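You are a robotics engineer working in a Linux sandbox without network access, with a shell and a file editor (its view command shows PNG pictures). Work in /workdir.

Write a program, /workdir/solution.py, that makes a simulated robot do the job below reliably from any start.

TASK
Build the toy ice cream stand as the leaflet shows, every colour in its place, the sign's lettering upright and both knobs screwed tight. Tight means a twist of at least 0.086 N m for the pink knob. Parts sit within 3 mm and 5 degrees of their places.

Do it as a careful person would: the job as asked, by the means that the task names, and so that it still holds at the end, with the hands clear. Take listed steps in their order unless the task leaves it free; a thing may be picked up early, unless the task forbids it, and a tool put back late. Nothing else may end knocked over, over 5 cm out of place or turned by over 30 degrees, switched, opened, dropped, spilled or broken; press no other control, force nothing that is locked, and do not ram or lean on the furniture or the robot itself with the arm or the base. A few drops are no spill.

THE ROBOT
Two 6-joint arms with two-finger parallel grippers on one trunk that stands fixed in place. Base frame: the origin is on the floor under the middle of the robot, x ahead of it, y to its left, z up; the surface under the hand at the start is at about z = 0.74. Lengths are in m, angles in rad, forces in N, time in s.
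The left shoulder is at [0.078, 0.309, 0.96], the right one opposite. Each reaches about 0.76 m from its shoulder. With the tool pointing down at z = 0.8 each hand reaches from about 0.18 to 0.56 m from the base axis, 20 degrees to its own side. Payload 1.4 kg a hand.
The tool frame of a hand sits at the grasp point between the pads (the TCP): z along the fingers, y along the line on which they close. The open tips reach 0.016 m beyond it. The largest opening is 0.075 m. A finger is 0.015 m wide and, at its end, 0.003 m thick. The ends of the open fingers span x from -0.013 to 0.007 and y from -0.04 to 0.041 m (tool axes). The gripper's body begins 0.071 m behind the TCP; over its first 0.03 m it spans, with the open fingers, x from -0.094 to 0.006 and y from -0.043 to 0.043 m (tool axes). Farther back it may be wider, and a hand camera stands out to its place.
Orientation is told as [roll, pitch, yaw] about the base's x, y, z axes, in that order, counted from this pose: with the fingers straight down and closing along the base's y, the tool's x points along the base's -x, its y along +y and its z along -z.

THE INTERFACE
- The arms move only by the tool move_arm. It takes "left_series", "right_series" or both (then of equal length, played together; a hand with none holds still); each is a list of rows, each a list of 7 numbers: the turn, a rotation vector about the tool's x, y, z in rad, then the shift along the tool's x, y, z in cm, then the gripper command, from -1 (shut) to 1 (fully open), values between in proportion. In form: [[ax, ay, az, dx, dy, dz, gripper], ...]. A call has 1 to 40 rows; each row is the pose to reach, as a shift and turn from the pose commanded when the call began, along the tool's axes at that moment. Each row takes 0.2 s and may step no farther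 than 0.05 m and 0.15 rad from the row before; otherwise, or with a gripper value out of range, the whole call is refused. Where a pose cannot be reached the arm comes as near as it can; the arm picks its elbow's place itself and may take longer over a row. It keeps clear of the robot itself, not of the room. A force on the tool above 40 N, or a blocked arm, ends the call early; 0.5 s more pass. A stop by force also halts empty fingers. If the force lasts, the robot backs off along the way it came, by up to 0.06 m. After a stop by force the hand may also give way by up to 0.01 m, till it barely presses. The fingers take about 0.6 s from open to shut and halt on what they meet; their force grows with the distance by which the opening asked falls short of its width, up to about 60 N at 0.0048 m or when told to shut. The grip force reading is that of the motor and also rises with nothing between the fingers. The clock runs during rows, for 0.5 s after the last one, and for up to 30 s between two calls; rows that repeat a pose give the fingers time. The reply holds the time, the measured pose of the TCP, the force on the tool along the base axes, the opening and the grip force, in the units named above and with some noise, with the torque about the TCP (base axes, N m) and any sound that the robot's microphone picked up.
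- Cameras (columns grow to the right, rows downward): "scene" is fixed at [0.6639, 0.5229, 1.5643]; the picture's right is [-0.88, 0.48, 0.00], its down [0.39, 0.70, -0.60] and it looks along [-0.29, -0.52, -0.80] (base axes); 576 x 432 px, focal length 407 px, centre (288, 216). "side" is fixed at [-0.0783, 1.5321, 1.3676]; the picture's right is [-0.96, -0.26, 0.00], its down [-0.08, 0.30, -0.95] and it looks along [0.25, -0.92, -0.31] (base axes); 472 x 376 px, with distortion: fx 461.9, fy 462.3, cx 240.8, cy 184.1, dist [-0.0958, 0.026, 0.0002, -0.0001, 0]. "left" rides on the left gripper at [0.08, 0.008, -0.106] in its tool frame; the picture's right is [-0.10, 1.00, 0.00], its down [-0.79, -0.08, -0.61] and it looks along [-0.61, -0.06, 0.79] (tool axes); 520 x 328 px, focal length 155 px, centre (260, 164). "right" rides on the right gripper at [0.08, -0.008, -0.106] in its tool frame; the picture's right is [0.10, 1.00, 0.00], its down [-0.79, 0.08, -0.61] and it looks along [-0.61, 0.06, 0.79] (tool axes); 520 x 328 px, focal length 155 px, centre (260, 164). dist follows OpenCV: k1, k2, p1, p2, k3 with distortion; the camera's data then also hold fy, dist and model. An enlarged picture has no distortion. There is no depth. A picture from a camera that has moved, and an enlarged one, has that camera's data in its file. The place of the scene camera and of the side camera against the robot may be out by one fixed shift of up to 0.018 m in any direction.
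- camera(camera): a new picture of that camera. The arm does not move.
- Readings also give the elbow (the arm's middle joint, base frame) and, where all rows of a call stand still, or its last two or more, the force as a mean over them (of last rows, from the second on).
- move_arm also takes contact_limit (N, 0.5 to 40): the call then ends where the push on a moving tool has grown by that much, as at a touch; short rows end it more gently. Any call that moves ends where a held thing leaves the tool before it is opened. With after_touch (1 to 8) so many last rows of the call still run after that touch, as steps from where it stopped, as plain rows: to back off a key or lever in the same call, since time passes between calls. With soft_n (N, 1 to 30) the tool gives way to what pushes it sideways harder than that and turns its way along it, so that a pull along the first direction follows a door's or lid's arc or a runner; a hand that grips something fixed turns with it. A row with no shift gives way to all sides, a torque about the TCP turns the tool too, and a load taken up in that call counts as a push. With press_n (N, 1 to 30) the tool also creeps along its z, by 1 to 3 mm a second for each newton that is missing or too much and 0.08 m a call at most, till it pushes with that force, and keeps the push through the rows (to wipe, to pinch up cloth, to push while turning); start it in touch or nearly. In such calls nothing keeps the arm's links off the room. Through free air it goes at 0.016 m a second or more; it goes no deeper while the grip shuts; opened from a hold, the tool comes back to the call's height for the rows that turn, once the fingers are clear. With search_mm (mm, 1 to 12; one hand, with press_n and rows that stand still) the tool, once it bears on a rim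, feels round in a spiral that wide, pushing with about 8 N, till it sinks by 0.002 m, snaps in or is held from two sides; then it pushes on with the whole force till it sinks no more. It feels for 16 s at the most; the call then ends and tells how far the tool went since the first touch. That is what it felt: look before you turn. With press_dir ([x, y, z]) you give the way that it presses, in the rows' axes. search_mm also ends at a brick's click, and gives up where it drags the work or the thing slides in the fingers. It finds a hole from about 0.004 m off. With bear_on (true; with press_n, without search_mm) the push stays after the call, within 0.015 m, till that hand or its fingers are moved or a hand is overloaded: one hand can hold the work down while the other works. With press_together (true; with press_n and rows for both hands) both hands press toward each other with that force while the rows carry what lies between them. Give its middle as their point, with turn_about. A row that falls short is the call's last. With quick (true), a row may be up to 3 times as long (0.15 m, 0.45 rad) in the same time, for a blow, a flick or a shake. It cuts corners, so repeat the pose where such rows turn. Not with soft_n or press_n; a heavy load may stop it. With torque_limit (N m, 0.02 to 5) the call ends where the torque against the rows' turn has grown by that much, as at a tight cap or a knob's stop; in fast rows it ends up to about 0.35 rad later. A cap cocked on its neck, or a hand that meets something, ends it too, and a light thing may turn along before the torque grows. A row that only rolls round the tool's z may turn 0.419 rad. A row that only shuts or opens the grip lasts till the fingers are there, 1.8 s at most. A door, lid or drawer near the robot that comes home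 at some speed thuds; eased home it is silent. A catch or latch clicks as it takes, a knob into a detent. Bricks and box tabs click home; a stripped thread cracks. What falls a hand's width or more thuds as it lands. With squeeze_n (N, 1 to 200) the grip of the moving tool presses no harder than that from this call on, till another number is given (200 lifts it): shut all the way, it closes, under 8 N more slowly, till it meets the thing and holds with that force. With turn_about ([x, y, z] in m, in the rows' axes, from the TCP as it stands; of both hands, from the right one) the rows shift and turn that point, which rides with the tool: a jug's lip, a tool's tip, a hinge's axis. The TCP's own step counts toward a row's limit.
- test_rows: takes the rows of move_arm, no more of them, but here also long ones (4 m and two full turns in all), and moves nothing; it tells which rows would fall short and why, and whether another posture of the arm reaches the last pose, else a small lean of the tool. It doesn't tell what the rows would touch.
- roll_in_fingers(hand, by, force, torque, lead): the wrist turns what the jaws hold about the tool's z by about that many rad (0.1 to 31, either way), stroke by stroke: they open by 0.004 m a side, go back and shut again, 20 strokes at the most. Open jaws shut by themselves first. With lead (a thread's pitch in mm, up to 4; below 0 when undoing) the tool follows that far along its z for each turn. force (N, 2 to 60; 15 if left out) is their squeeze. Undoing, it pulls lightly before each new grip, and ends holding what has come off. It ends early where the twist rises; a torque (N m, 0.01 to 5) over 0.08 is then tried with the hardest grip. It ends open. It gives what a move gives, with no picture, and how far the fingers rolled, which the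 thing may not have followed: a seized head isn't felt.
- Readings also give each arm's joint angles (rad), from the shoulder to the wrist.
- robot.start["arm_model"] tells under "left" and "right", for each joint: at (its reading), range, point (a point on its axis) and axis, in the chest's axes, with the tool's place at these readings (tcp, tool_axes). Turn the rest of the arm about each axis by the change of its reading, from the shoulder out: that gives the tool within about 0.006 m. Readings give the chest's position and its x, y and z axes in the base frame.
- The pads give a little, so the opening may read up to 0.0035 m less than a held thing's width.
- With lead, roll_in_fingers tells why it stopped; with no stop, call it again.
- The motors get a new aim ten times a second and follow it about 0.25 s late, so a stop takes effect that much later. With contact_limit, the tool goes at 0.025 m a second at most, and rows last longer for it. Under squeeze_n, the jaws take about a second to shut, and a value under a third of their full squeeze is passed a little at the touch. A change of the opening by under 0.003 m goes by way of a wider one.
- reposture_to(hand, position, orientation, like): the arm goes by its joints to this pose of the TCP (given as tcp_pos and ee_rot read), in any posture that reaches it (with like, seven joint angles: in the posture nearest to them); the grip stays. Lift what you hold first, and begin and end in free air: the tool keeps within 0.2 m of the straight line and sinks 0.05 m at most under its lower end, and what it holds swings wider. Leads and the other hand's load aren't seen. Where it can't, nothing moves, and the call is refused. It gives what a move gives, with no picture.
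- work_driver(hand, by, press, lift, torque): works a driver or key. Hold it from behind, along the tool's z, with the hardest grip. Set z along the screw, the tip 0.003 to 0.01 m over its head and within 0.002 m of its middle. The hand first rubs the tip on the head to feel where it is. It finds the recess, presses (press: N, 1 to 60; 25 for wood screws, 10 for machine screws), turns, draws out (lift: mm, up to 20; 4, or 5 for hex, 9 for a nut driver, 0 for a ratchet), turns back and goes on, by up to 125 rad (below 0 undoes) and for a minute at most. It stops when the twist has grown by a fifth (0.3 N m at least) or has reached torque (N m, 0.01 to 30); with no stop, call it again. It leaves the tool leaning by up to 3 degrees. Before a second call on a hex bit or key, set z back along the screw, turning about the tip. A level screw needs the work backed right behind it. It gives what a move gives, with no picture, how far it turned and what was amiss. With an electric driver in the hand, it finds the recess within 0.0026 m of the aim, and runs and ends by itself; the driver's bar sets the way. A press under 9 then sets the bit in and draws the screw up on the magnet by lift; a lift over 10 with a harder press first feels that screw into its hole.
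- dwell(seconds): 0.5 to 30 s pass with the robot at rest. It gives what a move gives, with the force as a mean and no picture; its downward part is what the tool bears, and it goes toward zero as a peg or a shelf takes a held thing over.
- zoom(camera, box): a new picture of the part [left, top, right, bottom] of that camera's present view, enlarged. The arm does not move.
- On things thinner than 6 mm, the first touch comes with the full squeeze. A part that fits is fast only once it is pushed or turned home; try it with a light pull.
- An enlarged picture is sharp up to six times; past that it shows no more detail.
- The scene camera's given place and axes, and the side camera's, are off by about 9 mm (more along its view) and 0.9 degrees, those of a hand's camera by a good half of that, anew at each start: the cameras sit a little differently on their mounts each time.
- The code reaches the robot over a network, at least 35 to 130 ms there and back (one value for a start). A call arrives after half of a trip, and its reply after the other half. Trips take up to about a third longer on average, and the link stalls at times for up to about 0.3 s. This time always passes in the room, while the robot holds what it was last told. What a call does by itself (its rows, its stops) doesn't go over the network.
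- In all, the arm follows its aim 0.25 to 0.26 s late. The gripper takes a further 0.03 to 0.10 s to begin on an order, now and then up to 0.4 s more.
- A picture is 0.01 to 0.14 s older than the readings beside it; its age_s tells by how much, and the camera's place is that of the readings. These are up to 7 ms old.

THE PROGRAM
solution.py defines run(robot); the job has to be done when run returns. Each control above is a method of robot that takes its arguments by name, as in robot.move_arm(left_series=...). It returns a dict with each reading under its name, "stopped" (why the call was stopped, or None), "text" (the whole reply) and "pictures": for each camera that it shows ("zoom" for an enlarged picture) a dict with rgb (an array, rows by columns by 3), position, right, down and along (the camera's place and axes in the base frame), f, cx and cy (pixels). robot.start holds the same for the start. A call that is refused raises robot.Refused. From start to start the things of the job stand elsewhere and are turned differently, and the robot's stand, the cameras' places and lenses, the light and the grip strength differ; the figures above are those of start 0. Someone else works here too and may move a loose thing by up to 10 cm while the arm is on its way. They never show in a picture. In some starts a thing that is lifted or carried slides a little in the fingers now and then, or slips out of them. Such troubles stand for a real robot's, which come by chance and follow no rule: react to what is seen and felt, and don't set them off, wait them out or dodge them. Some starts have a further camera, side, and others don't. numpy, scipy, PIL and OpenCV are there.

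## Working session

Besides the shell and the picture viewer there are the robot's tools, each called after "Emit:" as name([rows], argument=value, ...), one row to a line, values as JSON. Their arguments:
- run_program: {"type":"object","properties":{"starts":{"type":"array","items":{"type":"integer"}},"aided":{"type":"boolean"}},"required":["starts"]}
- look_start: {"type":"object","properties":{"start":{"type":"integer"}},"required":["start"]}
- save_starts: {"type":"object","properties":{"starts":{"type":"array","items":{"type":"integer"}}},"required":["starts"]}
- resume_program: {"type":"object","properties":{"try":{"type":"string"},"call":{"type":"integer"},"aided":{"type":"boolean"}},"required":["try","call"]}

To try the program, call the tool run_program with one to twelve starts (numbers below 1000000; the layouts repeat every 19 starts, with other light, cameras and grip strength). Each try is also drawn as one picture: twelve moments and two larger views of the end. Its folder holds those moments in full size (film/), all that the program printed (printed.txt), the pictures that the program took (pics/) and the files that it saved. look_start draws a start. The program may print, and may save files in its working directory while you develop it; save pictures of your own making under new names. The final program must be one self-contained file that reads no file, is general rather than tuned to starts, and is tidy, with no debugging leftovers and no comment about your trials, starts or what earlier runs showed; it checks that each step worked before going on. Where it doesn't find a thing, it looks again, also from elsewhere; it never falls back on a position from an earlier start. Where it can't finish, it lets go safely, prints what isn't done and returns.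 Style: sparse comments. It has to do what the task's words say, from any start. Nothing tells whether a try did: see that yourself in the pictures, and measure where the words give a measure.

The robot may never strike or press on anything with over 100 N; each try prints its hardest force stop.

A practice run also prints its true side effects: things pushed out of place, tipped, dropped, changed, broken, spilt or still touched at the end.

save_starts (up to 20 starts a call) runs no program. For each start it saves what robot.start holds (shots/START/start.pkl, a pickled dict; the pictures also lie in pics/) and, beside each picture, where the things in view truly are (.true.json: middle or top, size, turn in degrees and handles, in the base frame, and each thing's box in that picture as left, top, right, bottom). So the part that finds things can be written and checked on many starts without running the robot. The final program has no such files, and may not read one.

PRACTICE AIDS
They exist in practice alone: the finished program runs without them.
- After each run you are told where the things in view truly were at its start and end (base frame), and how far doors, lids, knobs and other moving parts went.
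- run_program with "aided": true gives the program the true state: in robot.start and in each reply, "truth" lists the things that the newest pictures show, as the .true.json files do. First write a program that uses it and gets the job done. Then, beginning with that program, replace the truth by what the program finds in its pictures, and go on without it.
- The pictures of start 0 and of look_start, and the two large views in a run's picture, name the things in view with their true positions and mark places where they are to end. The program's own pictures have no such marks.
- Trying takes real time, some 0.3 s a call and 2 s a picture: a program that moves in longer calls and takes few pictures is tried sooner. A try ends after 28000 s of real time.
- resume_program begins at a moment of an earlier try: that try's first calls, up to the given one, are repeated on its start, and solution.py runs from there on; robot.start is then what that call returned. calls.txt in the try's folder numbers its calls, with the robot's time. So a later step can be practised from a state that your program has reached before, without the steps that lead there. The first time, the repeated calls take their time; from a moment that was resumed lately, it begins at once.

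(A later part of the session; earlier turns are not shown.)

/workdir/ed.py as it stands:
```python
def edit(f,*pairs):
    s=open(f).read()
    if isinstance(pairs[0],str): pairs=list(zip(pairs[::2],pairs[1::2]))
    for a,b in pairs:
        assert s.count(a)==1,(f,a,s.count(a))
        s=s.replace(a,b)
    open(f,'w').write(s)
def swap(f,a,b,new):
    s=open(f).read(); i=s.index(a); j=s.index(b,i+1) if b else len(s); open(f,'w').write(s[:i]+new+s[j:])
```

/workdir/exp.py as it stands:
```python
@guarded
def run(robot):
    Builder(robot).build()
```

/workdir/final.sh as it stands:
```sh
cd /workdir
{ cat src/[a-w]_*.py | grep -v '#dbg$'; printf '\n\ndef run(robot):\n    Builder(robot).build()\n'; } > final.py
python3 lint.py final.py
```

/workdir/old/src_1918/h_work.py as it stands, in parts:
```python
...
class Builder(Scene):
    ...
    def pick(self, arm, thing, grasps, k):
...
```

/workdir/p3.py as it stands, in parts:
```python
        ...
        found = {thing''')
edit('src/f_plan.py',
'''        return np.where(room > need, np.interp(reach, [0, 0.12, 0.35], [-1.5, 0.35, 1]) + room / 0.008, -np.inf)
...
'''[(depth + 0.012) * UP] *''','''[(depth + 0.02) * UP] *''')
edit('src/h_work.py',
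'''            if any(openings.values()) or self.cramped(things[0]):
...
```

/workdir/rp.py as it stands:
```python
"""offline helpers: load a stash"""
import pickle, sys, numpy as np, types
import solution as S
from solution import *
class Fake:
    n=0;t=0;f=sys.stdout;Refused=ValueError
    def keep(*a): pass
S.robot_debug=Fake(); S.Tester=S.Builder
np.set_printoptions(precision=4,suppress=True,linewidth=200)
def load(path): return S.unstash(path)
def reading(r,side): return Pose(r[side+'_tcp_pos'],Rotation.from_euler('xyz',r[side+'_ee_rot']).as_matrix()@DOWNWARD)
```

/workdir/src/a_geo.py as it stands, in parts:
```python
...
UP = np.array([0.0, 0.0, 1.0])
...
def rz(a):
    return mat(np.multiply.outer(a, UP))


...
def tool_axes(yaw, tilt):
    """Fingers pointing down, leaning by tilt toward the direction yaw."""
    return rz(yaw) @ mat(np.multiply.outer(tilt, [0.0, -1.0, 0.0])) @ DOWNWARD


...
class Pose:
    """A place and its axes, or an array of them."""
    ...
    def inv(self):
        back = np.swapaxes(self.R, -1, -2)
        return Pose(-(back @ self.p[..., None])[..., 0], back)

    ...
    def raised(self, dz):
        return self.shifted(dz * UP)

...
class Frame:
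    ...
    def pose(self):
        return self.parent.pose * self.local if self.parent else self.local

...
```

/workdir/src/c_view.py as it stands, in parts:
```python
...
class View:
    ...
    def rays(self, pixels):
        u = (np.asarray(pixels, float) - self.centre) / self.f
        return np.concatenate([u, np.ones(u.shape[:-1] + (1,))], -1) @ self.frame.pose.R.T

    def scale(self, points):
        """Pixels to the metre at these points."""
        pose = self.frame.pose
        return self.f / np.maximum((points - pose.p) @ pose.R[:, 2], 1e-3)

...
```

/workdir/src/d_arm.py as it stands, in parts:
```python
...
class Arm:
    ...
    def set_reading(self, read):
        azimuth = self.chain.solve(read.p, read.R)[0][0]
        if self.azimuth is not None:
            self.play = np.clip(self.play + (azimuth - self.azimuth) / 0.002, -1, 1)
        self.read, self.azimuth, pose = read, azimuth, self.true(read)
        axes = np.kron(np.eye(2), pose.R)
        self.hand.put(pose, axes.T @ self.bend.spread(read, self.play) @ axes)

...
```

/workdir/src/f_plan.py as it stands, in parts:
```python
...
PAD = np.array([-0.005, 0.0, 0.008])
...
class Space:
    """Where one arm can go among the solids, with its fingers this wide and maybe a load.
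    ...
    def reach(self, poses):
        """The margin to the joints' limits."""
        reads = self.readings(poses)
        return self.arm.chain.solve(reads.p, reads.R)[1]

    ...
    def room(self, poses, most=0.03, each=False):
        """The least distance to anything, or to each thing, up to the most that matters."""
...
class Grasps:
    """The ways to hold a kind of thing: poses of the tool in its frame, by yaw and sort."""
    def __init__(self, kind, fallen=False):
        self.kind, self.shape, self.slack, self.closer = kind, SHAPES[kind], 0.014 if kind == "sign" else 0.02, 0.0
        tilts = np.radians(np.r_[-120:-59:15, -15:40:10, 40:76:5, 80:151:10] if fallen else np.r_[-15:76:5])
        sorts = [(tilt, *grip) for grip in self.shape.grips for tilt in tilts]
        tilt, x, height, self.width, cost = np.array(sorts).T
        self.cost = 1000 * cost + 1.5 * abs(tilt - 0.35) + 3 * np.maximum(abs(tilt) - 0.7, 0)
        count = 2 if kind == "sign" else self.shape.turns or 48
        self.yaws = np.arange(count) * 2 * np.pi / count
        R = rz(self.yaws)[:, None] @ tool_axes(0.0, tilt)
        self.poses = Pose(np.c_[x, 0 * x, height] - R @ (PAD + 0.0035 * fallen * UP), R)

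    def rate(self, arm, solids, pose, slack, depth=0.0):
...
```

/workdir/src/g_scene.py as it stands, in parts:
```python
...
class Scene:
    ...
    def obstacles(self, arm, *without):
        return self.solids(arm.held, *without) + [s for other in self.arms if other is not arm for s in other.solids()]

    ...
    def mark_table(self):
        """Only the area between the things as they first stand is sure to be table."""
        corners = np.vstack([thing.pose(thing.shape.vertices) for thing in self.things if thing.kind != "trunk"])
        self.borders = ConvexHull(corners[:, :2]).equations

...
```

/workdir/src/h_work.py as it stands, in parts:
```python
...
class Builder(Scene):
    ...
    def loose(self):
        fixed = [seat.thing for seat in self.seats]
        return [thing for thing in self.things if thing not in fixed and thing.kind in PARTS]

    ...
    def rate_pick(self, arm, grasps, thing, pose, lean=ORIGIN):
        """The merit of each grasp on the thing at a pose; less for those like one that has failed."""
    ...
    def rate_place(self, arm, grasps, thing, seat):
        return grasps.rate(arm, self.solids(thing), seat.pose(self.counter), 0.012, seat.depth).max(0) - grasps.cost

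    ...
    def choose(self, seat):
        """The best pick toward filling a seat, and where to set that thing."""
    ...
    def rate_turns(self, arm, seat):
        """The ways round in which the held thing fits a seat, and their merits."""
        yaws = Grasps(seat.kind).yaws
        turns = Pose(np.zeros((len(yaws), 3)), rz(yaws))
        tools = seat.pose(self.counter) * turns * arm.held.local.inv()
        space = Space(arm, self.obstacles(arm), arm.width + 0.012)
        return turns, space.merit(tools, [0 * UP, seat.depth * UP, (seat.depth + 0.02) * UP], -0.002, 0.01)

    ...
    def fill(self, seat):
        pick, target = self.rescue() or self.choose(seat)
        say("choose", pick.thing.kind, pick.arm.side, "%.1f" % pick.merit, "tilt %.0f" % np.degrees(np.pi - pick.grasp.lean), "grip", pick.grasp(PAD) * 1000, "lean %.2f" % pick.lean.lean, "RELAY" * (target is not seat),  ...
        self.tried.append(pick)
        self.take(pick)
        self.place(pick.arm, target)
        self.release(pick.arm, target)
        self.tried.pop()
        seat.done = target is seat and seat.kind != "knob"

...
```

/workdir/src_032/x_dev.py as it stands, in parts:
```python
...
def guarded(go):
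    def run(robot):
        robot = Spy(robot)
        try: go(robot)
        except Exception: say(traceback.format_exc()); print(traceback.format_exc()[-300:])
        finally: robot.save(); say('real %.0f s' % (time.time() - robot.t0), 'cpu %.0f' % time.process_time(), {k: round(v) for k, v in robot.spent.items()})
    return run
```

```bash
cd /workdir && PYTHONPATH=. python3 -c "
from ed import swap
swap('src/c_view.py','    def rays(','    def scale(','')"; bash final.sh; bash build.sh src/[a-w]_*.py src/x_dev.py exp.py; cat e51.py | head -60; for r in 031_start2028 032_start2023; do echo == $r; grep -v " firm" runs/$r/dbg.txt | grep -n -B14 -A3 "TROUBLE no way to set the sign" | cut -c1-220 | head -44; done
```

```text
undefined set()
unused global _
unused attr set()
2056 lines
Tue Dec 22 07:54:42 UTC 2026
from hv import *
def shape(h,l,ch):
    lab=lambda side:Rim("magenta", oblong(l * -side, h, 0, 0, 20)[:, [0, 2, 1]] + [0, 0.011 * side, 0], [0, side, 0])
    body=Piece('white',np.vstack([oblong(135-c,11-c,z) for z,c in ((0,ch),(ch,0),(40-ch,0),(40,ch))]))
    return Shape([body],[lab(1),lab(-1)]+[Rim("white", ring(5.9, 40, x)[::-1]) for x, _ in SQUARE_HOLES],turns=2)
for run,n in [a.split(':') for a in sys.argv[1:]]:
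    L=[l for l in looks(run) if l['n']==int(n)][0]; print(run,n)
    for h,l,ch in ((18,100,0),(16.5,100,0),(16,100,0),(15.5,100,0),(16,100,.6),(16,100,1.2),(16,99.5,.6)):
        SHAPES['sign']=shape(h,l,ch)
        arm,views,thing,T=rebuild(run,L); S=lambda:[s for t in T for s in t.solids()]
        sign=[t for t in T if t.kind=='sign'][0]; sign.loosen(.001,.002,.03,.02); p0=sign.pose
        near=[t for t in T if t.kind in('post','green','purple','brown')]
        rep=fit(views,[sign]+near,S); res=[]
        for v in views:
            o=Outline(v,sign,S()); off,m=o.trace(np.full(len(o.points),2+.001*np.median(o.scale)),1); ok=m[:,0]>.3; d=off[:,0]/o.scale*1000
            res.append('%.2f/%.2f(%.2f)'%(np.median(d[ok&~o.rims]),np.median(d[ok&o.rims]) if (ok&o.rims).any() else 0,np.std(d[ok])))
        print('  ',h,l,ch,[round(float(rep[v,sign][1]),2) for v in views],(sign.pose.minus(p0)*1000).round(1),*res,flush=True)
== 031_start2028
333-[497 938]   look post:0.97[88, 87, 75, 78] counter:0.91[72, 51, 44, 236] blue:0.90[0, 0, 18, 27] purple:0.96[27, 43, 31, 32] cone:0.80[0, 0, 8, 8] cone:0.35[0, 0, 0, 0] hand [ 0.1  1.1 -0.1  0.3 -0.3  1.7]
334-[501 944]   look post:0.96[92, 70, 85] counter:0.88[61, 40, 232] blue:0.94[0, 19, 30] purple:0.94[34, 34, 34] cone:0.80[0, 6, 10] cone:0.35[0, 0, 0] hand [-0.0199 -1.0193  0.0291 -1.0557  0.3577 -0.2475]
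335-[501 944]   aim [-2.6 -1.4 23.4 -1.5  9.1  5.5]
336-[502 950]   down [ 1.2 -1.2  8.4 -2.  -9.9 -3.5] [-2.8 -1.7 -0.1]
337-[503 951]   home [ 1.8 -0.9  0.4 -2.1 -9.9 -3.5] [0.7 1.1 3.9]
338-[508 953]   look post:0.94[103, 86, 113] counter:0.90[62, 64, 242] blue:0.95[9, 20, 30] cone:0.83[0, 10, 10] hand [-0.0354 -0.2486  0.1325  0.3871 -0.5217 -0.3675]
339-[508 953]   confirm [   0.8   -0.    -0.2    0.4    0.8 1587.1]
340-[508 953] STASH m16 call 508
341-[508 953] choose sign right 3.4 tilt 35 grip [30.  0. 22.] lean 0.00  [ 0.5 -0.   0.9]
342-[508 953] travel right 0.018 [array([ 0.394, -0.104,  0.973]), array([ 0.341, -0.037,  0.892]), array([ 0.333, -0.007,  0.816])]
343-[512 976]   look counter:0.94[67, 72, 92] sign:0.66[53, 70, 207] knob:0.96[42, 39, 39] hand [-0.4 -0.4  0.6 -1.3  1.8  3.9]
344-[514 980]   look counter:0.88[62] sign:0.95[59] knob:0.93[43] hand [ 0.3 -0.2 -0.1  2.   0.7 -3. ]
345-[515 982]   at grasp [0.4 0.5 1.6 4.2 0.6 1.8]
346-[516 983]   width 0.0217 0.022
347:[517 984] TROUBLE no way to set the sign as it is held
348-[518 986] travel right 0.018 [array([ 0.325, -0.057,  0.818]), array([ 0.308, -0.123,  0.804]), array([ 0.31 , -0.128,  0.791])]
349-[523 992]   look sign:0.66[32, 0, 85, 182] counter:0.96[0, 138, 78, 51] cone:0.90[0, 16, 12, 0] hand [-0.2  0.3 -0.1  0.   0.1  3.2]
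350-[527 996]   look sign:0.65[35, 84, 188] counter:0.95[0, 82, 58] cone:0.81[0, 12, 0] hand [ 0.407  -0.1148  0.3492 -0.0545 -0.1222  0.5985]
== 032_start2023
327-[474 768]   look post:0.95[87, 88] counter:0.93[61, 102] blue:0.86[0, 26] purple:0.94[26, 50] yellow:0.88[0, 23] cone:0.73[0, 7] cone:0.77[0, 9] hand [-0.0253 -0.2569 -0.0682  0.5057  0.3754 -0.3859]
328-[474 768]   aim [  2.1   0.3  32.    2.3 -11.2  -0.6]
329-[475 774]   down [ 0.7  0.3  5.4  0.5 -2.2  0. ] [ 0.1 -0.2  1.2]
330-[476 775]   home [ 0.9  0.3 -0.8  0.4 -2.2 -0.1] [-0.4 -0.6  2.8]
331-[480 777]   look post:0.96[99, 136] counter:0.92[63, 101] blue:0.90[8, 28] cone:0.75[0, 8] hand [ 0.2214 -0.3583  0.4281  0.3322 -0.5592 -0.4393]
332-[480 777]   confirm [   0.3   -0.3   -0.2    0.9    1.4 3124.3]
333-[480 777] STASH m16 call 480
334-[480 777] choose sign left 2.8 tilt 35 grip [-30.   0.  22.] lean 0.00  [ 0.5 -0.   0.9]
335-[480 777] travel right 0.018 [array([ 0.304, -0.277,  0.948]), array([ 0.24, -0.42,  1.  ])]
336-[481 793] travel left 0.018 [array([0.292, 0.218, 0.935]), array([ 0.281, -0.051,  0.815])]
337-[485 798]   look counter:0.88[84, 26, 83] sign:0.81[79, 188, 228] hand [0.1 0.1 0.9 2.4 1.  0.6]
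338-[487 801]   look counter:0.91[74] sign:0.96[82] hand [-0.4 -0.2  0.1 -2.6  1.4  1.1]
339-[488 803]   at grasp [-0.4 -1.2  0.4  2.   1.1 -3.8]
340-[489 804]   width 0.0216 0.022
341:[490 806] TROUBLE no way to set the sign as it is held
342-[491 807] travel left 0.018 [array([ 0.277, -0.034,  0.816]), array([0.25 , 0.067, 0.79 ])]
343-[492 811] resync [-3.1  4.4 -4.9 27.  13.6  1.4]
344-[497 812]   look sign:0.73[23, 0, 225, 169] counter:0.94[0, 219, 48, 65] hand [-0.4  0.6  0.9 -0.6  1.6 -2.6]
```

```bash
cd /workdir && cat hv.py | head -50; cat e34.py | head -30; grep -v " firm" runs/032_start2023/dbg.txt | sed -n 341,375p | cut -c1-200
```

```text
"""replay of looks"""
from lg import *
import re,functools
def say(*a): pass
st=pickle.load(open('shots/0/start.pkl','rb'))
class R0: start=st
@functools.lru_cache(1)
def data(run): return getlog(run)
def looks(run):
    out=[];held=False;kind=None
    for l in open(glob.glob(f'runs/{run}/dbg.txt')[0]):
        if '  width' in l: held=True
        if '  home' in l or 'TROUBLE' in l: held=False
        m=re.match(r'\[(\d+) \d+\]   look (\w+):([\d.]+)\[([^]]*)\]',l)
        if m: out.append(dict(n=int(m.group(1)),kind=m.group(2),share=float(m.group(3)),k=len(m.group(4).split(',')),held=held,line=l))
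    return out
def rebuild(run,L):
    log,vs=data(run); ds=[d for d in vs if L['n']-L['k']<d['n']<=L['n']]; d=ds[0]; side=d['cam']
    arms={s:Arm(R0,s) for s in SIDES}
    for s,a in arms.items(): a.hand.local=Pose(*d['arms'][s][:2]); a.width=d['arms'][s][2]
    arm=arms[side]; arm.hand.cov=spread(.001,.001,.001,.004,.004,.004); arm.camera.frame.local=arm.pose.inv()*Pose(*d['est'])
    T=[Thing(k,Pose(p,R)) for k,p,R in d['things']]; views=[]
    for x in ds:
        v=x['v']; v.screens=(lambda c:lambda:[y for s,a in arms.items() for y in a.solids(s==c)])(x['cam'])
        v.frame=arm.camera.frame if x['cam']==side else Frame(ORIGIN,spread(0.0015,0.0015,0.002,0.0005,0.0005,0.001),Frame(Pose(*x['est']))); views.append(v)
    thing=min([t for t in T if t.kind==L['kind']],key=lambda t:norm(t.pose(t.shape.skin)-arm.pose.p,axis=1).min())
    if L['held']: thing.put(thing.pose,None,arm.hand)
    return arm,views,thing,T
from rp import *
run='runs/'+sys.argv[1]; side=sys.argv[2]; lo,hi=int(sys.argv[3]),int(sys.argv[4])
log,vs=pickle.load(open(run+'/log.pkl','rb')); b=load(run+'/m01.pkl'); arm=b.arms[side=='right']
n0=int([l for l in open(run+'/dbg.txt') if 'STASH m01' in l][0].split()[-1]); cmd=arm.command
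for i in range(n0+1,hi+1):
    name,k,r=log[i-1]
    if side+'_series' not in k: continue
    rows=k[side+'_series']; way=[cmd*Pose(np.array(x[3:6])/100,mat(x[:3])) for x in rows]; cmd=way[-1]
    P=reading(r,side)
    if i>=lo:
        print(i,len(rows),'t',r['time_s'],'lag',(P.minus(cmd)*1000).round(0),'q',np.array(r[side+'_joint angles'])[[0,1,3,4,5,6]],'cmd q',arm.chain.solve(cmd.p,cmd.R)[0],r[side+'_force'])
        if len(sys.argv)>5 and i==int(sys.argv[5]):
            for w in way: print('      ',w.p,arm.chain.solve(w.p,w.R)[:2])
    if r['stopped']: cmd=P
[490 806] TROUBLE no way to set the sign as it is held
[491 807] travel left 0.018 [array([ 0.277, -0.034,  0.816]), array([0.25 , 0.067, 0.79 ])]
[492 811] resync [-3.1  4.4 -4.9 27.  13.6  1.4]
[497 812]   look sign:0.73[23, 0, 225, 169] counter:0.94[0, 219, 48, 65] hand [-0.4  0.6  0.9 -0.6  1.6 -2.6]
[501 816]   look sign:0.78[24, 225, 168] counter:0.89[0, 50, 64] hand [0.8 0.1 0.4 1.6 0.4 1.4]
[501 816]   aim [ 1.7  0.  10.4 -2.8 -1.1  1.5]
[502 820]   down [ 1.6 -1.4  0.5  1.7 -2.2  4.6] [-2.5  4.3 10.1]
[502 820]   home [ 1.6 -1.4  0.5  1.7 -2.2  4.6] [-2.5  4.3 10.1]
[507 823]   look sign:0.82[81, 284, 231] counter:0.94[0, 53, 67] hand [0.1 0.  0.6 1.2 0.2 1.7]
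[507 823]   confirm [ 1.4 -0.7  0.9  0.9 -3.6  3.6]
[507 823] travel left 0.018 [array([0.251, 0.31 , 0.95 ]), array([0.24, 0.42, 1.  ])]
[536 829] counter 1.13 0.48 [ 0.415  -0.0466  0.74  ] -1.515035881048124
[536 829] beliefs sig:1.9/23 pos:1.0/74 pos:0.9/78 blu:0.3/35 pur:0.9/61 gre:0.8/62 pin:0.3/75 yel:0.4/64 bro:0.5/66 che:1.2/69 tof:1.1/72 kno:1.5/44 kno:1.6/35 con:0.0/0 con:0.0/0 con:0.0/0 swi:1.2/6
[536 829] STASH m17 call 536
[536 829] choose sign right 2.0 tilt 50 grip [ 0.  0. 22.] lean 0.00  [ 0.5 -0.   0.9]
[536 829] travel right 0.018 [array([ 0.282, -0.138,  0.906]), array([0.251, 0.08 , 0.814])]
[540 851]   look sign:0.76[70, 209, 228] hand [ 0.8 -0.1  2.  -2.5  0.7 -4.1]
[542 854]   look sign:0.97[103] hand [-0.0469  0.0317 -0.0992 -0.3713  0.2328  0.1823]
[543 855]   at grasp [-0.4  0.3 -0.  -0.5  2.1  4.6]
[544 857]   width 0.0218 0.022
[545 858] travel right 0.018 [array([0.28 , 0.038, 0.882]), array([0.387, 0.004, 1.007]), array([ 0.461, -0.053,  1.017])]
[549 870]   slid 0.81 > 0.79 [-1.3 -1.8 -2.3 -0.3 -9.5  0.7]
[549 870]   look sign:0.81[0, 0, 215] post:0.35[0, 0, 0] post:0.96[0, 0, 127] blue:0.84[0, 0, 21] purple:0.88[0, 0, 23] green:0.88[0, 0, 23] pink:0.35[0, 0, 0] yellow:0.70[0, 0, 6] brown:0.68[0, 0, 5]
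[552 894]   look sign:0.81[0, 211] post:0.64[0, 4] post:0.96[0, 116] blue:0.84[0, 21] purple:0.81[0, 12] green:0.82[0, 13] pink:0.35[0, 0] yellow:0.89[0, 24] brown:0.77[0, 9] cherry:0.61[0, 6] toffee:
[552 894]   aim [ 0.2  0.2 57.7 -4.6  8.2  0.5]
[553 915]   down [  2.6   3.7  47.   24.5 -25.4   5.8] [3.3 0.4 1.2]
[557 918]   look sign:0.83[0, 210] post:0.35[0, 0] post:0.97[0, 117] blue:0.88[0, 23] purple:0.81[0, 12] green:0.83[0, 14] pink:0.35[0, 0] yellow:0.87[0, 20] brown:0.35[0, 0] cherry:0.61[0, 6] toffee:
[557 918]   aim [-0.5 -0.6 57.  -5.8  6.6  1.6]
[558 937]   down [  4.6   3.6  47.2  21.4 -23.1  -1.8] [3.2 0.8 1.4]
[562 940]   look sign:0.88[0, 210] post:0.35[0, 0] post:0.96[0, 116] blue:0.85[0, 23] purple:0.81[0, 12] green:0.82[0, 13] pink:0.35[0, 0] yellow:0.89[0, 24] brown:0.35[0, 0] cherry:0.75[0, 8] toffee:
[562 940]   aim [  1.2  -0.4  58.3 -10.2  26.6   0.8]
[563 961]   down [ 0.9 -1.3 38.9  0.6  1.6 -2.9] [ 1.   0.1 -0.7]
[564 963]   stage [ 0.2 -1.5 25.2  0.7  3.1 -1. ] [ 1.6 -0.1 -1.2]
[565 964]   stage [ 0.7 -1.2 16.5 -0.5 -5.8 -1. ] [ 5.5  0.7 -0.1]
[566 966]   home [  0.7   0.    1.    5.5 -10.9  -4.8] [6.4 0.5 1.2]
```

```bash
cd /workdir && cat rp.py | head -40; cat > e52.py <<'EOF'
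from rp import *
run='runs/'+sys.argv[1]; n=int(sys.argv[2])
log,vs=pickle.load(open(run+'/log.pkl','rb')); b=load(run+'/m16.pkl')
seat=b.sign_seat; pick,t=b.choose(seat); arm=pick.arm; sign=pick.thing
print(arm.side,pick.merit,pick.grasp(PAD),np.degrees(np.pi-pick.grasp.lean), 'sign',sign.pose.p,sign.pose.yaw,sign.pose.lean)
v=[v for v in vs if v['n']<=n][-1]
for k,p,R in v['things']:
    if k in('sign','post'): print(k,p,Pose(p,R).yaw,Pose(p,R).lean)
print([(t.kind,t.pose.p,t.pose.lean) for t in b.things if t.kind=='post'])
for name,(a,P) in {k:(a,Pose(*v['arms'][a.side][:2])) for k,a in enumerate(b.arms)}.items(): print(a.side,P.p)
other=[a for a in b.arms if a is not arm][0]; other.set_reading(other.parking)
arm.width=.0216; arm.held=sign; sign.local=pick.grasp.inv(); sign.parent=arm.hand
for where in ('as stashed','at grasp'):
    if where=='at grasp': arm.set_reading(reading(log[n][2],arm.side))
    turns,m=b.rate_turns(arm,seat); print(where,m)
tools=seat.pose(b.counter)*turns*sign.local.inv(); sp=Space(arm,b.obstacles(arm),arm.width+.012)
for d in (0,.025,.05,.052,.072): 
    r=sp.room(tools.raised(d),each=True); print(d,sp.reach(tools.raised(d)),r.min(0),r.argmin(0))
EOF
OMP_NUM_THREADS=1 python3 e52.py 032_start2023 489
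```

```text
"""offline helpers: load a stash"""
import pickle, sys, numpy as np, types
import solution as S
from solution import *
class Fake:
    n=0;t=0;f=sys.stdout;Refused=ValueError
    def keep(*a): pass
S.robot_debug=Fake(); S.Tester=S.Builder
np.set_printoptions(precision=4,suppress=True,linewidth=200)
def load(path): return S.unstash(path)
def reading(r,side): return Pose(r[side+'_tcp_pos'],Rotation.from_euler('xyz',r[side+'_ee_rot']).as_matrix()@DOWNWARD)
left 2.8005732186013654 [-0.03   0.     0.022] 34.999999999999986 sign [ 0.2822 -0.0297  0.7394] 1.573010458753854 0.017189370053587606
sign [ 0.2835 -0.0307  0.7398] 1.5717068925183892 0.023012158303426546
post [0.4538 0.0733 0.7589] 0.05081933331893053 0.003914995055145493
post [ 0.4663 -0.1623  0.7577] 1.6090648742577538 0.0010694672129129617
[('post', array([0.4538, 0.0733, 0.7589]), np.float64(0.003914995055145493)), ('post', array([ 0.4663, -0.1623,  0.7577]), np.float64(0.0010694672129129617))]
left [ 0.2844 -0.0547  0.7886]
right [ 0.2395 -0.4186  0.9985]
as stashed [-inf -inf]
at grasp [-inf -inf]
0 [-0.6559  0.2516] [ 0.0007 -0.0003] [10  8]
0.025 [-0.6941  0.0458] [0.0252 0.0239] [10  8]
0.05 [-0.7311 -0.2598] [0.03 0.03] [0 0]
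0.052 [-0.734  -0.2598] [0.03 0.03] [0 0]
0.072 [-0.7627 -0.2598] [0.03 0.03] [0 0]
```

```bash
cd /workdir && PYTHONPATH=. python3 - <<'EOF'
from ed import edit
edit('src/f_plan.py','''        R = rz(self.yaws)[:, None] @ tool_axes(0.0, tilt)
        self.poses = Pose(np.c_[x, 0 * x, height] - R @ (PAD + 0.0035 * fallen * UP), R)
''','''        self.turns, R = Pose(np.zeros((count, 3)), rz(self.yaws)), tool_axes(0.0, tilt)
        self.poses = self.turns[:, None] * Pose(np.c_[x, 0 * x, height] - R @ (PAD + 0.0035 * fallen * UP), R)
''')
edit('src/h_work.py','''        yaws = Grasps(seat.kind).yaws
        turns = Pose(np.zeros((len(yaws), 3)), rz(yaws))
''','''        turns = Grasps(seat.kind).turns
''')
EOF
bash build.sh src/[a-w]_*.py src/x_dev.py exp.py
cat > e53.py <<'EOF'
from rp import *
import glob,time,re
S.say=lambda *a:None
runs=sorted(glob.glob('runs/03*_start*')+glob.glob('runs/028_start*'))[int(sys.argv[1])::2]
for run in runs:
    txt=open(run+'/dbg.txt').read().split('\n'); st=None;old=[]
    for l in txt:
        if 'STASH' in l: last=l.split()[3]
        if 'choose sign' in l: old.append((last,l.split('choose sign')[1][:52]))
    for st,o in old[:1]:
        t0=time.time()
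        try: b=load(run+'/%s.pkl'%st)
        except Exception as e: print(run,repr(e)); continue
        if not hasattr(b,'borders') or b.borders is None: b.mark_table()
        want=[]; b.ease_out=lambda s:want.append(1)
        seat=b.sign_seat
        if not all(s.thing for s in seat.bearers): print(run,'no posts'); continue
        try:
            pick,t=b.choose(seat); arm=pick.arm; sign=pick.thing; sp=sign.pose
            for a in b.arms: a.set_reading(a.parking)
            arm.width=.0216; arm.held=sign; sign.local=pick.grasp.inv(); sign.parent=arm.hand
            m=b.rate_turns(arm,t)[1]
            print(run[5:],'L%d'%(int(run.split('start')[1])%19),'old:',o,'| new',arm.side,'%.1f'%pick.merit,'tilt %.0f'%np.degrees(np.pi-pick.grasp.lean),(pick.grasp(PAD)*1000).round(),'RELAY'*(t is not seat),'EASE'*len(want),m.round(1),'%.0fs'%(time.time()-t0),flush=True)
        except Trouble as e: print(run,o,'TROUBLE',e,want,flush=True)
EOF
(OMP_NUM_THREADS=1 timeout 500 python3 e53.py 0 > /tmp/a0.txt 2>&1 &  OMP_NUM_THREADS=1 timeout 500 python3 e53.py 1 > /tmp/a1.txt 2>&1; wait); cat /tmp/a0.txt /tmp/a1.txt
```

```text
028_start38 L0 old:  right 3.0 tilt 35 grip [ 0.  0. 22.] lean 0.15  [0. | new left -0.8 tilt 25 [90. -0. 30.]  EASE [-inf  2.3] 14s
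028_start47 L9 old:  left 3.0 tilt 35 grip [-30.   0.  22.] lean 0.00  [ | new left 3.2 tilt 40 [30. -0. 22.]   [-inf  2.4] 15s
030_start2015 L1 old:  right 2.1 tilt 50 grip [ 0.  0. 22.] lean 0.00  [ 0 | new left 2.1 tilt 50 [30. -0. 22.]   [-inf  2.1] 13s
030_start2019 L5 old:  right 0.8 tilt 50 grip [ 0.  0. 22.] lean 0.00  [ 0 | new left -0.3 tilt 55 [60. -0. 30.]   [-inf  1.8] 27s
030_start2024 L10 old:  left 3.9 tilt 30 grip [ 0.  0. 22.] lean 0.00  [0.5 | new left 3.8 tilt 30 [ 0.  0. 22.]   [-inf  2.5] 10s
031_start2014 L0 old:  left 1.9 tilt 30 grip [60.  0. 22.] lean 0.15  [0.4 | new left 1.9 tilt 35 [60. -0. 22.]   [-inf  2.5] 8s
031_start2022 L8 old:  left 2.3 tilt 50 grip [ 0.  0. 22.] lean 0.00  [ 0. | new left 2.8 tilt 45 [30. -0. 22.]   [-inf  2.4] 15s
031_start2032 L18 old:  right 3.3 tilt 35 grip [ 0.  0. 22.] lean 0.00  [ 0 | new right 3.1 tilt 35 [ 0.  0. 22.]   [-inf   2.] 10s
032_start2020 L6 old:  left 3.8 tilt 30 grip [ 0.  0. 22.] lean 0.00  [ 0. | new left 3.8 tilt 30 [ 0.  0. 22.]   [ 2.5 -inf] 12s
032_start2025 L11 old:  right 3.8 tilt 30 grip [ 0.  0. 22.] lean 0.00  [0. | new right 3.8 tilt 30 [ 0.  0. 22.]   [ 2.5 -inf] 7s
032_start2029 L15 old:  right 3.7 tilt 30 grip [ 0.  0. 22.] lean 0.00  [ 0 | new right 3.7 tilt 30 [ 0.  0. 22.]   [-inf  2.3] 11s
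028_start42 L4 old:  left 4.0 tilt 25 grip [ 0.  0. 22.] lean 0.00  [0.5 | new left 4.0 tilt 25 [ 0.  0. 22.]   [-inf  2.5] 13s
028_start50 L12 old:  right 2.2 tilt 35 grip [ 0.  0. 22.] lean 0.15  [ 0 | new right 1.2 tilt 50 [ 0.  0. 22.]   [-inf  1.9] 15s
028_start55 L17 old:  right 2.1 tilt 20 grip [-30.   0.  22.] lean 0.27   | new right 2.0 tilt 20 [-30.   0.  22.]   [-inf  2.1] 5s
031_start2017 L3 old:  right 3.2 tilt 35 grip [ 0.  0. 22.] lean 0.00  [ 0 | new left 3.0 tilt 40 [30. -0. 22.]   [-inf  2.2] 11s
031_start2028 L14 old:  right 3.4 tilt 35 grip [30.  0. 22.] lean 0.00  [ 0 | new right 3.3 tilt 40 [-30.   0.  22.]   [-inf  2.5] 14s
032_start2023 L9 old:  left 2.8 tilt 35 grip [-30.   0.  22.] lean 0.00  [ | new left 3.2 tilt 40 [30. -0. 22.]   [-inf  2.4] 14s
032_start2027 L13 old:  left 2.2 tilt 35 grip [ 0.  0. 22.] lean 0.27  [0.4 | new left 2.4 tilt 10 [ 0.  0. 22.] RELAY EASE [-inf  2.5] 19s
032_start2068 L16 old:  right 2.0 tilt 50 grip [ 0.  0. 22.] lean 0.00  [0. | new right 2.5 tilt 50 [-30.   0.  22.]   [-inf  2.5] 13s
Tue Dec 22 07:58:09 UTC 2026
```

```bash
cd /workdir && cat > e54.py <<'EOF'
from rp import *
S.say=lambda *a:None
run='runs/'+sys.argv[1]
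for l in open(run+'/dbg.txt'):
    if 'STASH' in l: last=l.split()[3]
    if 'choose sign' in l: break
b=load(run+'/%s.pkl'%last); b.mark_table() if not hasattr(b,'borders') else 0
seat=b.sign_seat; sign=[t for t in b.loose() if t.kind=='sign'][0]; g=Grasps('sign')
print('sign',sign.pose.p,sign.pose.yaw,'seat',seat.pose(b.counter).p,seat.pose(b.counter).yaw)
np.set_printoptions(precision=1,linewidth=220)
for arm in b.arms:
    pl=b.rate_place(arm,g,sign,seat).reshape(9,3,-1)[:,1]; pk=b.rate_pick(arm,g,sign,sign.pose).max(0).reshape(9,3,-1)[:,1]
    print(arm.side,'place (tilt 20..75)'); print(pl[2:7,7:]); print('pick'); print(pk[2:7,7:])
EOF
OMP_NUM_THREADS=1 python3 e54.py 030_start2019;  grep -v " firm" runs/030_start2019/dbg.txt | grep -A22 "choose sign" | cut -c1-160
```

```text
sign [ 0.347  -0.0618  0.7397] 1.598695128785115 seat [ 0.5138 -0.078   0.918 ] -1.5709464967484248
left place (tilt 20..75)
[[-inf -inf -inf -inf -inf -inf -inf -1.1 -1.3 -2.2 -3.  -3.7]
 [-inf -inf -inf -inf -inf -inf -inf -0.9 -inf -inf -inf -inf]
 [-inf -inf -inf -inf -inf -inf -inf -inf -inf -inf -inf -inf]
 [-inf -inf -inf -inf -inf -inf -inf -inf -inf -inf -inf -inf]
 [-inf -inf -inf -inf -inf -inf -inf -inf -inf -inf -inf -inf]]
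pick
[[ 1.6  1.6  1.6  1.6  1.6  1.6  1.6 -inf -inf -inf -inf -inf]
 [ 1.6  1.6  1.6  1.6  1.6  1.6  1.6 -inf -inf -inf -inf -inf]
 [ 1.6  1.6  1.6  1.6 -inf -inf  1.2 -inf -inf -inf -inf -inf]
 [ 1.6  1.6  1.6  1.6 -inf -inf -inf -inf -inf -inf -inf -inf]
 [ 1.6  1.6  1.6  1.6 -inf -inf -inf -inf -inf -inf -inf -inf]]
right place (tilt 20..75)
[[-inf -inf -inf -inf -inf -inf -inf -inf -inf -inf -inf -inf]
 [-inf -inf -inf -inf -inf -inf -inf -inf -inf -inf -inf -inf]
 [-inf -inf -inf -inf -inf -inf -inf -0.7 -inf -inf -inf -inf]
 [-inf -inf -inf -inf -inf -inf -inf -inf -inf -inf -inf -inf]
 [-inf -inf -inf -inf -inf -inf -inf -inf -inf -inf -inf -inf]]
pick
[[ 1.6  1.6  1.6  1.6  1.6  1.6  1.5 -inf -inf -inf -inf -inf]
 [ 1.6  1.6  1.6  1.6  1.6  1.6  1.6 -inf -inf -inf -inf -inf]
 [ 1.6  1.6  1.6  1.6 -inf -inf  1.2 -inf -inf -inf -inf -inf]
 [ 1.6  1.6  1.6  1.6 -inf -inf -inf -inf -inf -inf -inf -inf]
 [ 1.6  1.6  1.6  1.6 -inf -inf -inf -inf -inf -inf -inf -inf]]
[506 946] choose sign right 0.8 tilt 50 grip [ 0.  0. 22.] lean 0.00  [ 0.5 -0.1  0.9]
[506 946] travel right 0.018 [array([ 0.43 , -0.226,  0.908]), array([ 0.364, -0.178,  0.91 ]), array([ 0.346, -0.071,  0.813])]
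[510 981]   look counter:0.85[83, 12, 53] sign:0.80[57, 134, 213] cone:0.64[4, 0, 0] hand [-0.8  0.1  0.6  0.8  0.9  3.7]
[512 985]   look counter:0.83[26] sign:0.83[67] hand [ 0.0566  0.0295  0.1621 -0.7364 -0.1522 -0.5678]
[513 987]   at grasp [  2.6   2.7   2.8   6.1 -15.3   8.4]
[514 988]   width 0.0215 0.022
[515 990] travel right 0.018 [array([ 0.341, -0.073,  0.852]), array([ 0.419, -0.112,  0.992]), array([ 0.514, -0.085,  1.02 ])]
[516 1008] resync [ -2.1  -1.8 -18.6 -28.9  48.7   0.9]
[521 1009]   look sign:0.74[0, 0, 117, 200] post:0.98[0, 0, 103, 84] post:0.72[0, 0, 0, 24] blue:0.35[0, 0, 0, 0] purple:0.35[0, 0, 0, 0] green:0.35[0, 0, 0, 0]
[525 1018]   look sign:0.72[0, 101, 198] post:0.98[0, 96, 89] post:0.88[0, 0, 31] blue:0.35[0, 0, 0] purple:0.35[0, 0, 0] green:0.35[0, 0, 0] pink:0.35[0, 0, 0]
[525 1018]   aim [ 2.1  0.5 59.5 -0.6 -0.7  4.2]
[526 1026]   down [ 0.6  0.4 40.1 -0.   2.3  1.1] [8.6 1.  0.6]
[527 1027]   stage [-0.   0.7 26.2 -0.2  1.  -1.3] [9.  0.1 0.1]
[528 1028]   stage [ 0.5  0.4 13.3 -0.2  2.2 -1.3] [1.1 0.3 0. ]
[529 1030]   home [ 1.8  0.6  1.1  1.8 -3.9 -0.5] [-1.3  0.7  0.6]
[534 1033]   look sign:0.73[49, 210, 248] purple:0.85[0, 38, 7] green:0.94[25, 11, 16] yellow:0.35[0, 0, 0] brown:0.86[10, 4, 4] cherry:0.95[36, 0, 28] toffee:0
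[534 1033]   confirm [   0.6    0.1    0.3   -3.3   -0.8 3139.6]
[534 1033] STASH m16 call 534
[534 1033] choose knob left 3.2 tilt 35 grip [ 0.   0.  15.5] lean 0.00  [0.5 0.  1. ]
[534 1033] travel right 0.018 [array([ 0.344, -0.28 ,  1.046]), array([ 0.24, -0.42,  1.  ])]
[535 1049] resync [  4.4   4.   -3.2  28.3 -57.9  -1.7]
[536 1050] travel left 0.018 [array([0.429, 0.179, 0.809])]
[539 1054]   look knob:0.92[50, 0] hand [ 0.   0.1  2.  -0.3 -0.7  0.5]
```

```bash
cd /workdir && ls runs | cut -d_ -f1 | uniq -c | awk '$1>=4' | tr '\n' ' '; echo; for r in 030 031 032; do for d in runs/${r}_*; do echo $d $(tail -1 $d/dbg.txt | cut -c1-150) $(stat -c %y $d/dbg.txt | cut -c12-19); done; done; bash final.sh; grep -c dbg solution.py
```

```text
     10 011       4 021       4 022      12 023       6 024       6 028       6 030       6 031       6 032 
runs/030_start2015 [903 1623] real 3974 s cpu 821 {'move_arm': 1958, 'zoom': 561} 02:46:58
runs/030_start2016 [1210 1450] real 4176 s cpu 1329 {'move_arm': 992, 'zoom': 1170} 02:50:46
runs/030_start2019 [843 1679] real 4160 s cpu 822 {'move_arm': 2157, 'zoom': 520} 02:50:02
runs/030_start2021 [1561 2509] real 6134 s cpu 1768 {'move_arm': 2506, 'zoom': 1207} 03:23:23
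runs/030_start2024 [787 1532] real 3685 s cpu 675 {'move_arm': 1941, 'zoom': 482} 02:42:09
runs/030_start2030 [1184 1368] real 3677 s cpu 974 {'move_arm': 982, 'zoom': 1092} 02:42:01
runs/031_start2014 [1020 1665] real 5408 s cpu 845 {'move_arm': 2825, 'zoom': 903} 05:12:45
runs/031_start2017 [808 1555] real 5029 s cpu 757 {'move_arm': 2904, 'zoom': 532} 05:05:59
runs/031_start2022 [783 1500] real 4883 s cpu 704 {'move_arm': 2794, 'zoom': 539} 05:03:33
runs/031_start2028 [929 1714] real 5762 s cpu 891 {'move_arm': 3227, 'zoom': 683} 05:18:11
runs/031_start2032 [793 1442] real 4481 s cpu 617 {'move_arm': 2505, 'zoom': 568} 04:57:16
runs/031_start2049 [351 738] real 2734 s cpu 645 {'move_arm': 888, 'zoom': 324} 04:27:44
runs/032_start2020 [770 1423] real 4083 s cpu 726 {'move_arm': 2380, 'zoom': 534} 06:39:43
runs/032_start2023 [857 1587] real 4580 s cpu 784 {'move_arm': 2749, 'zoom': 581} 06:46:55
runs/032_start2025 [788 1506] real 4603 s cpu 1036 {'move_arm': 2482, 'zoom': 568} 06:48:20
runs/032_start2027 [777 1616] real 6446 s cpu 2892 {'move_arm': 2381, 'zoom': 647} 07:17:57
runs/032_start2029 [770 1469] real 3985 s cpu 581 {'move_arm': 2428, 'zoom': 606} 06:36:57
runs/032_start2068 [971 1685] real 4682 s cpu 790 {'move_arm': 2776, 'zoom': 665} 06:48:39
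undefined set()
unused global _
unused attr set()
2055 lines
43
```

```bash
cd /workdir && for r in 011 023; do for d in runs/${r}_*; do echo $d $(tail -1 $d/dbg.txt 2>/dev/null| cut -c1-110) $(stat -c %y $d/printed.txt | cut -c12-19); done; done
```

```text
runs/011_start0 17:21:17
runs/011_start1 17:20:43
runs/011_start2 17:20:44
runs/011_start3 17:20:44
runs/011_start4 17:21:51
runs/011_start5 17:21:18
runs/011_start6 17:21:17
runs/011_start7 17:21:19
runs/011_start8 17:20:44
runs/011_start9 17:21:51
runs/023_start20 [91 37] real 161 s 21:05:47
runs/023_start21 [88 41] real 156 s 21:05:47
runs/023_start22 [90 41] real 176 s 21:04:59
runs/023_start23 [92 44] real 185 s 21:04:26
runs/023_start24 [87 45] real 184 s 21:04:26
runs/023_start27 [90 38] real 178 s 21:04:54
runs/023_start28 [88 43] real 162 s 21:05:48
runs/023_start29 [90 38] real 160 s 21:05:40
runs/023_start30 [93 38] real 178 s 21:04:27
runs/023_start32 [87 37] real 169 s 21:04:58
runs/023_start33 [92 38] real 182 s 21:04:26
runs/023_start34 [92 39] real 161 s 21:05:00
```

```bash
cd /workdir && sed -i "s/'cpu %.0f' % time.process_time(),/'cpu %.0f' % time.process_time(), 'rss', __import__('resource').getrusage(0).ru_maxrss >> 10,/" src/x_dev.py && bash build.sh src/[a-w]_*.py src/x_dev.py exp.py && cp -r src src_033 && OMP_NUM_THREADS=1 timeout 250 python3 e51.py 032_start2027:$(grep -v " firm" runs/032_start2027/dbg.txt | grep "look sign" | head -1 | cut -d' ' -f1 | tr -d '[') 2>&1 | head -4
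```

```text
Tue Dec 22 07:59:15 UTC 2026
032_start2027 448
   18 100 0 [0.92] [-1.6  0.1  1.2  5.4  0.4 -3.8] -0.16/-0.21(0.26)
   16.5 100 0 [0.92] [-1.6  0.1  1.2  5.4  0.4 -3.8] -0.16/-0.21(0.26)
   16 100 0 [0.92] [-1.6  0.1  1.2  5.4  0.4 -3.8] -0.16/-0.21(0.26)
```

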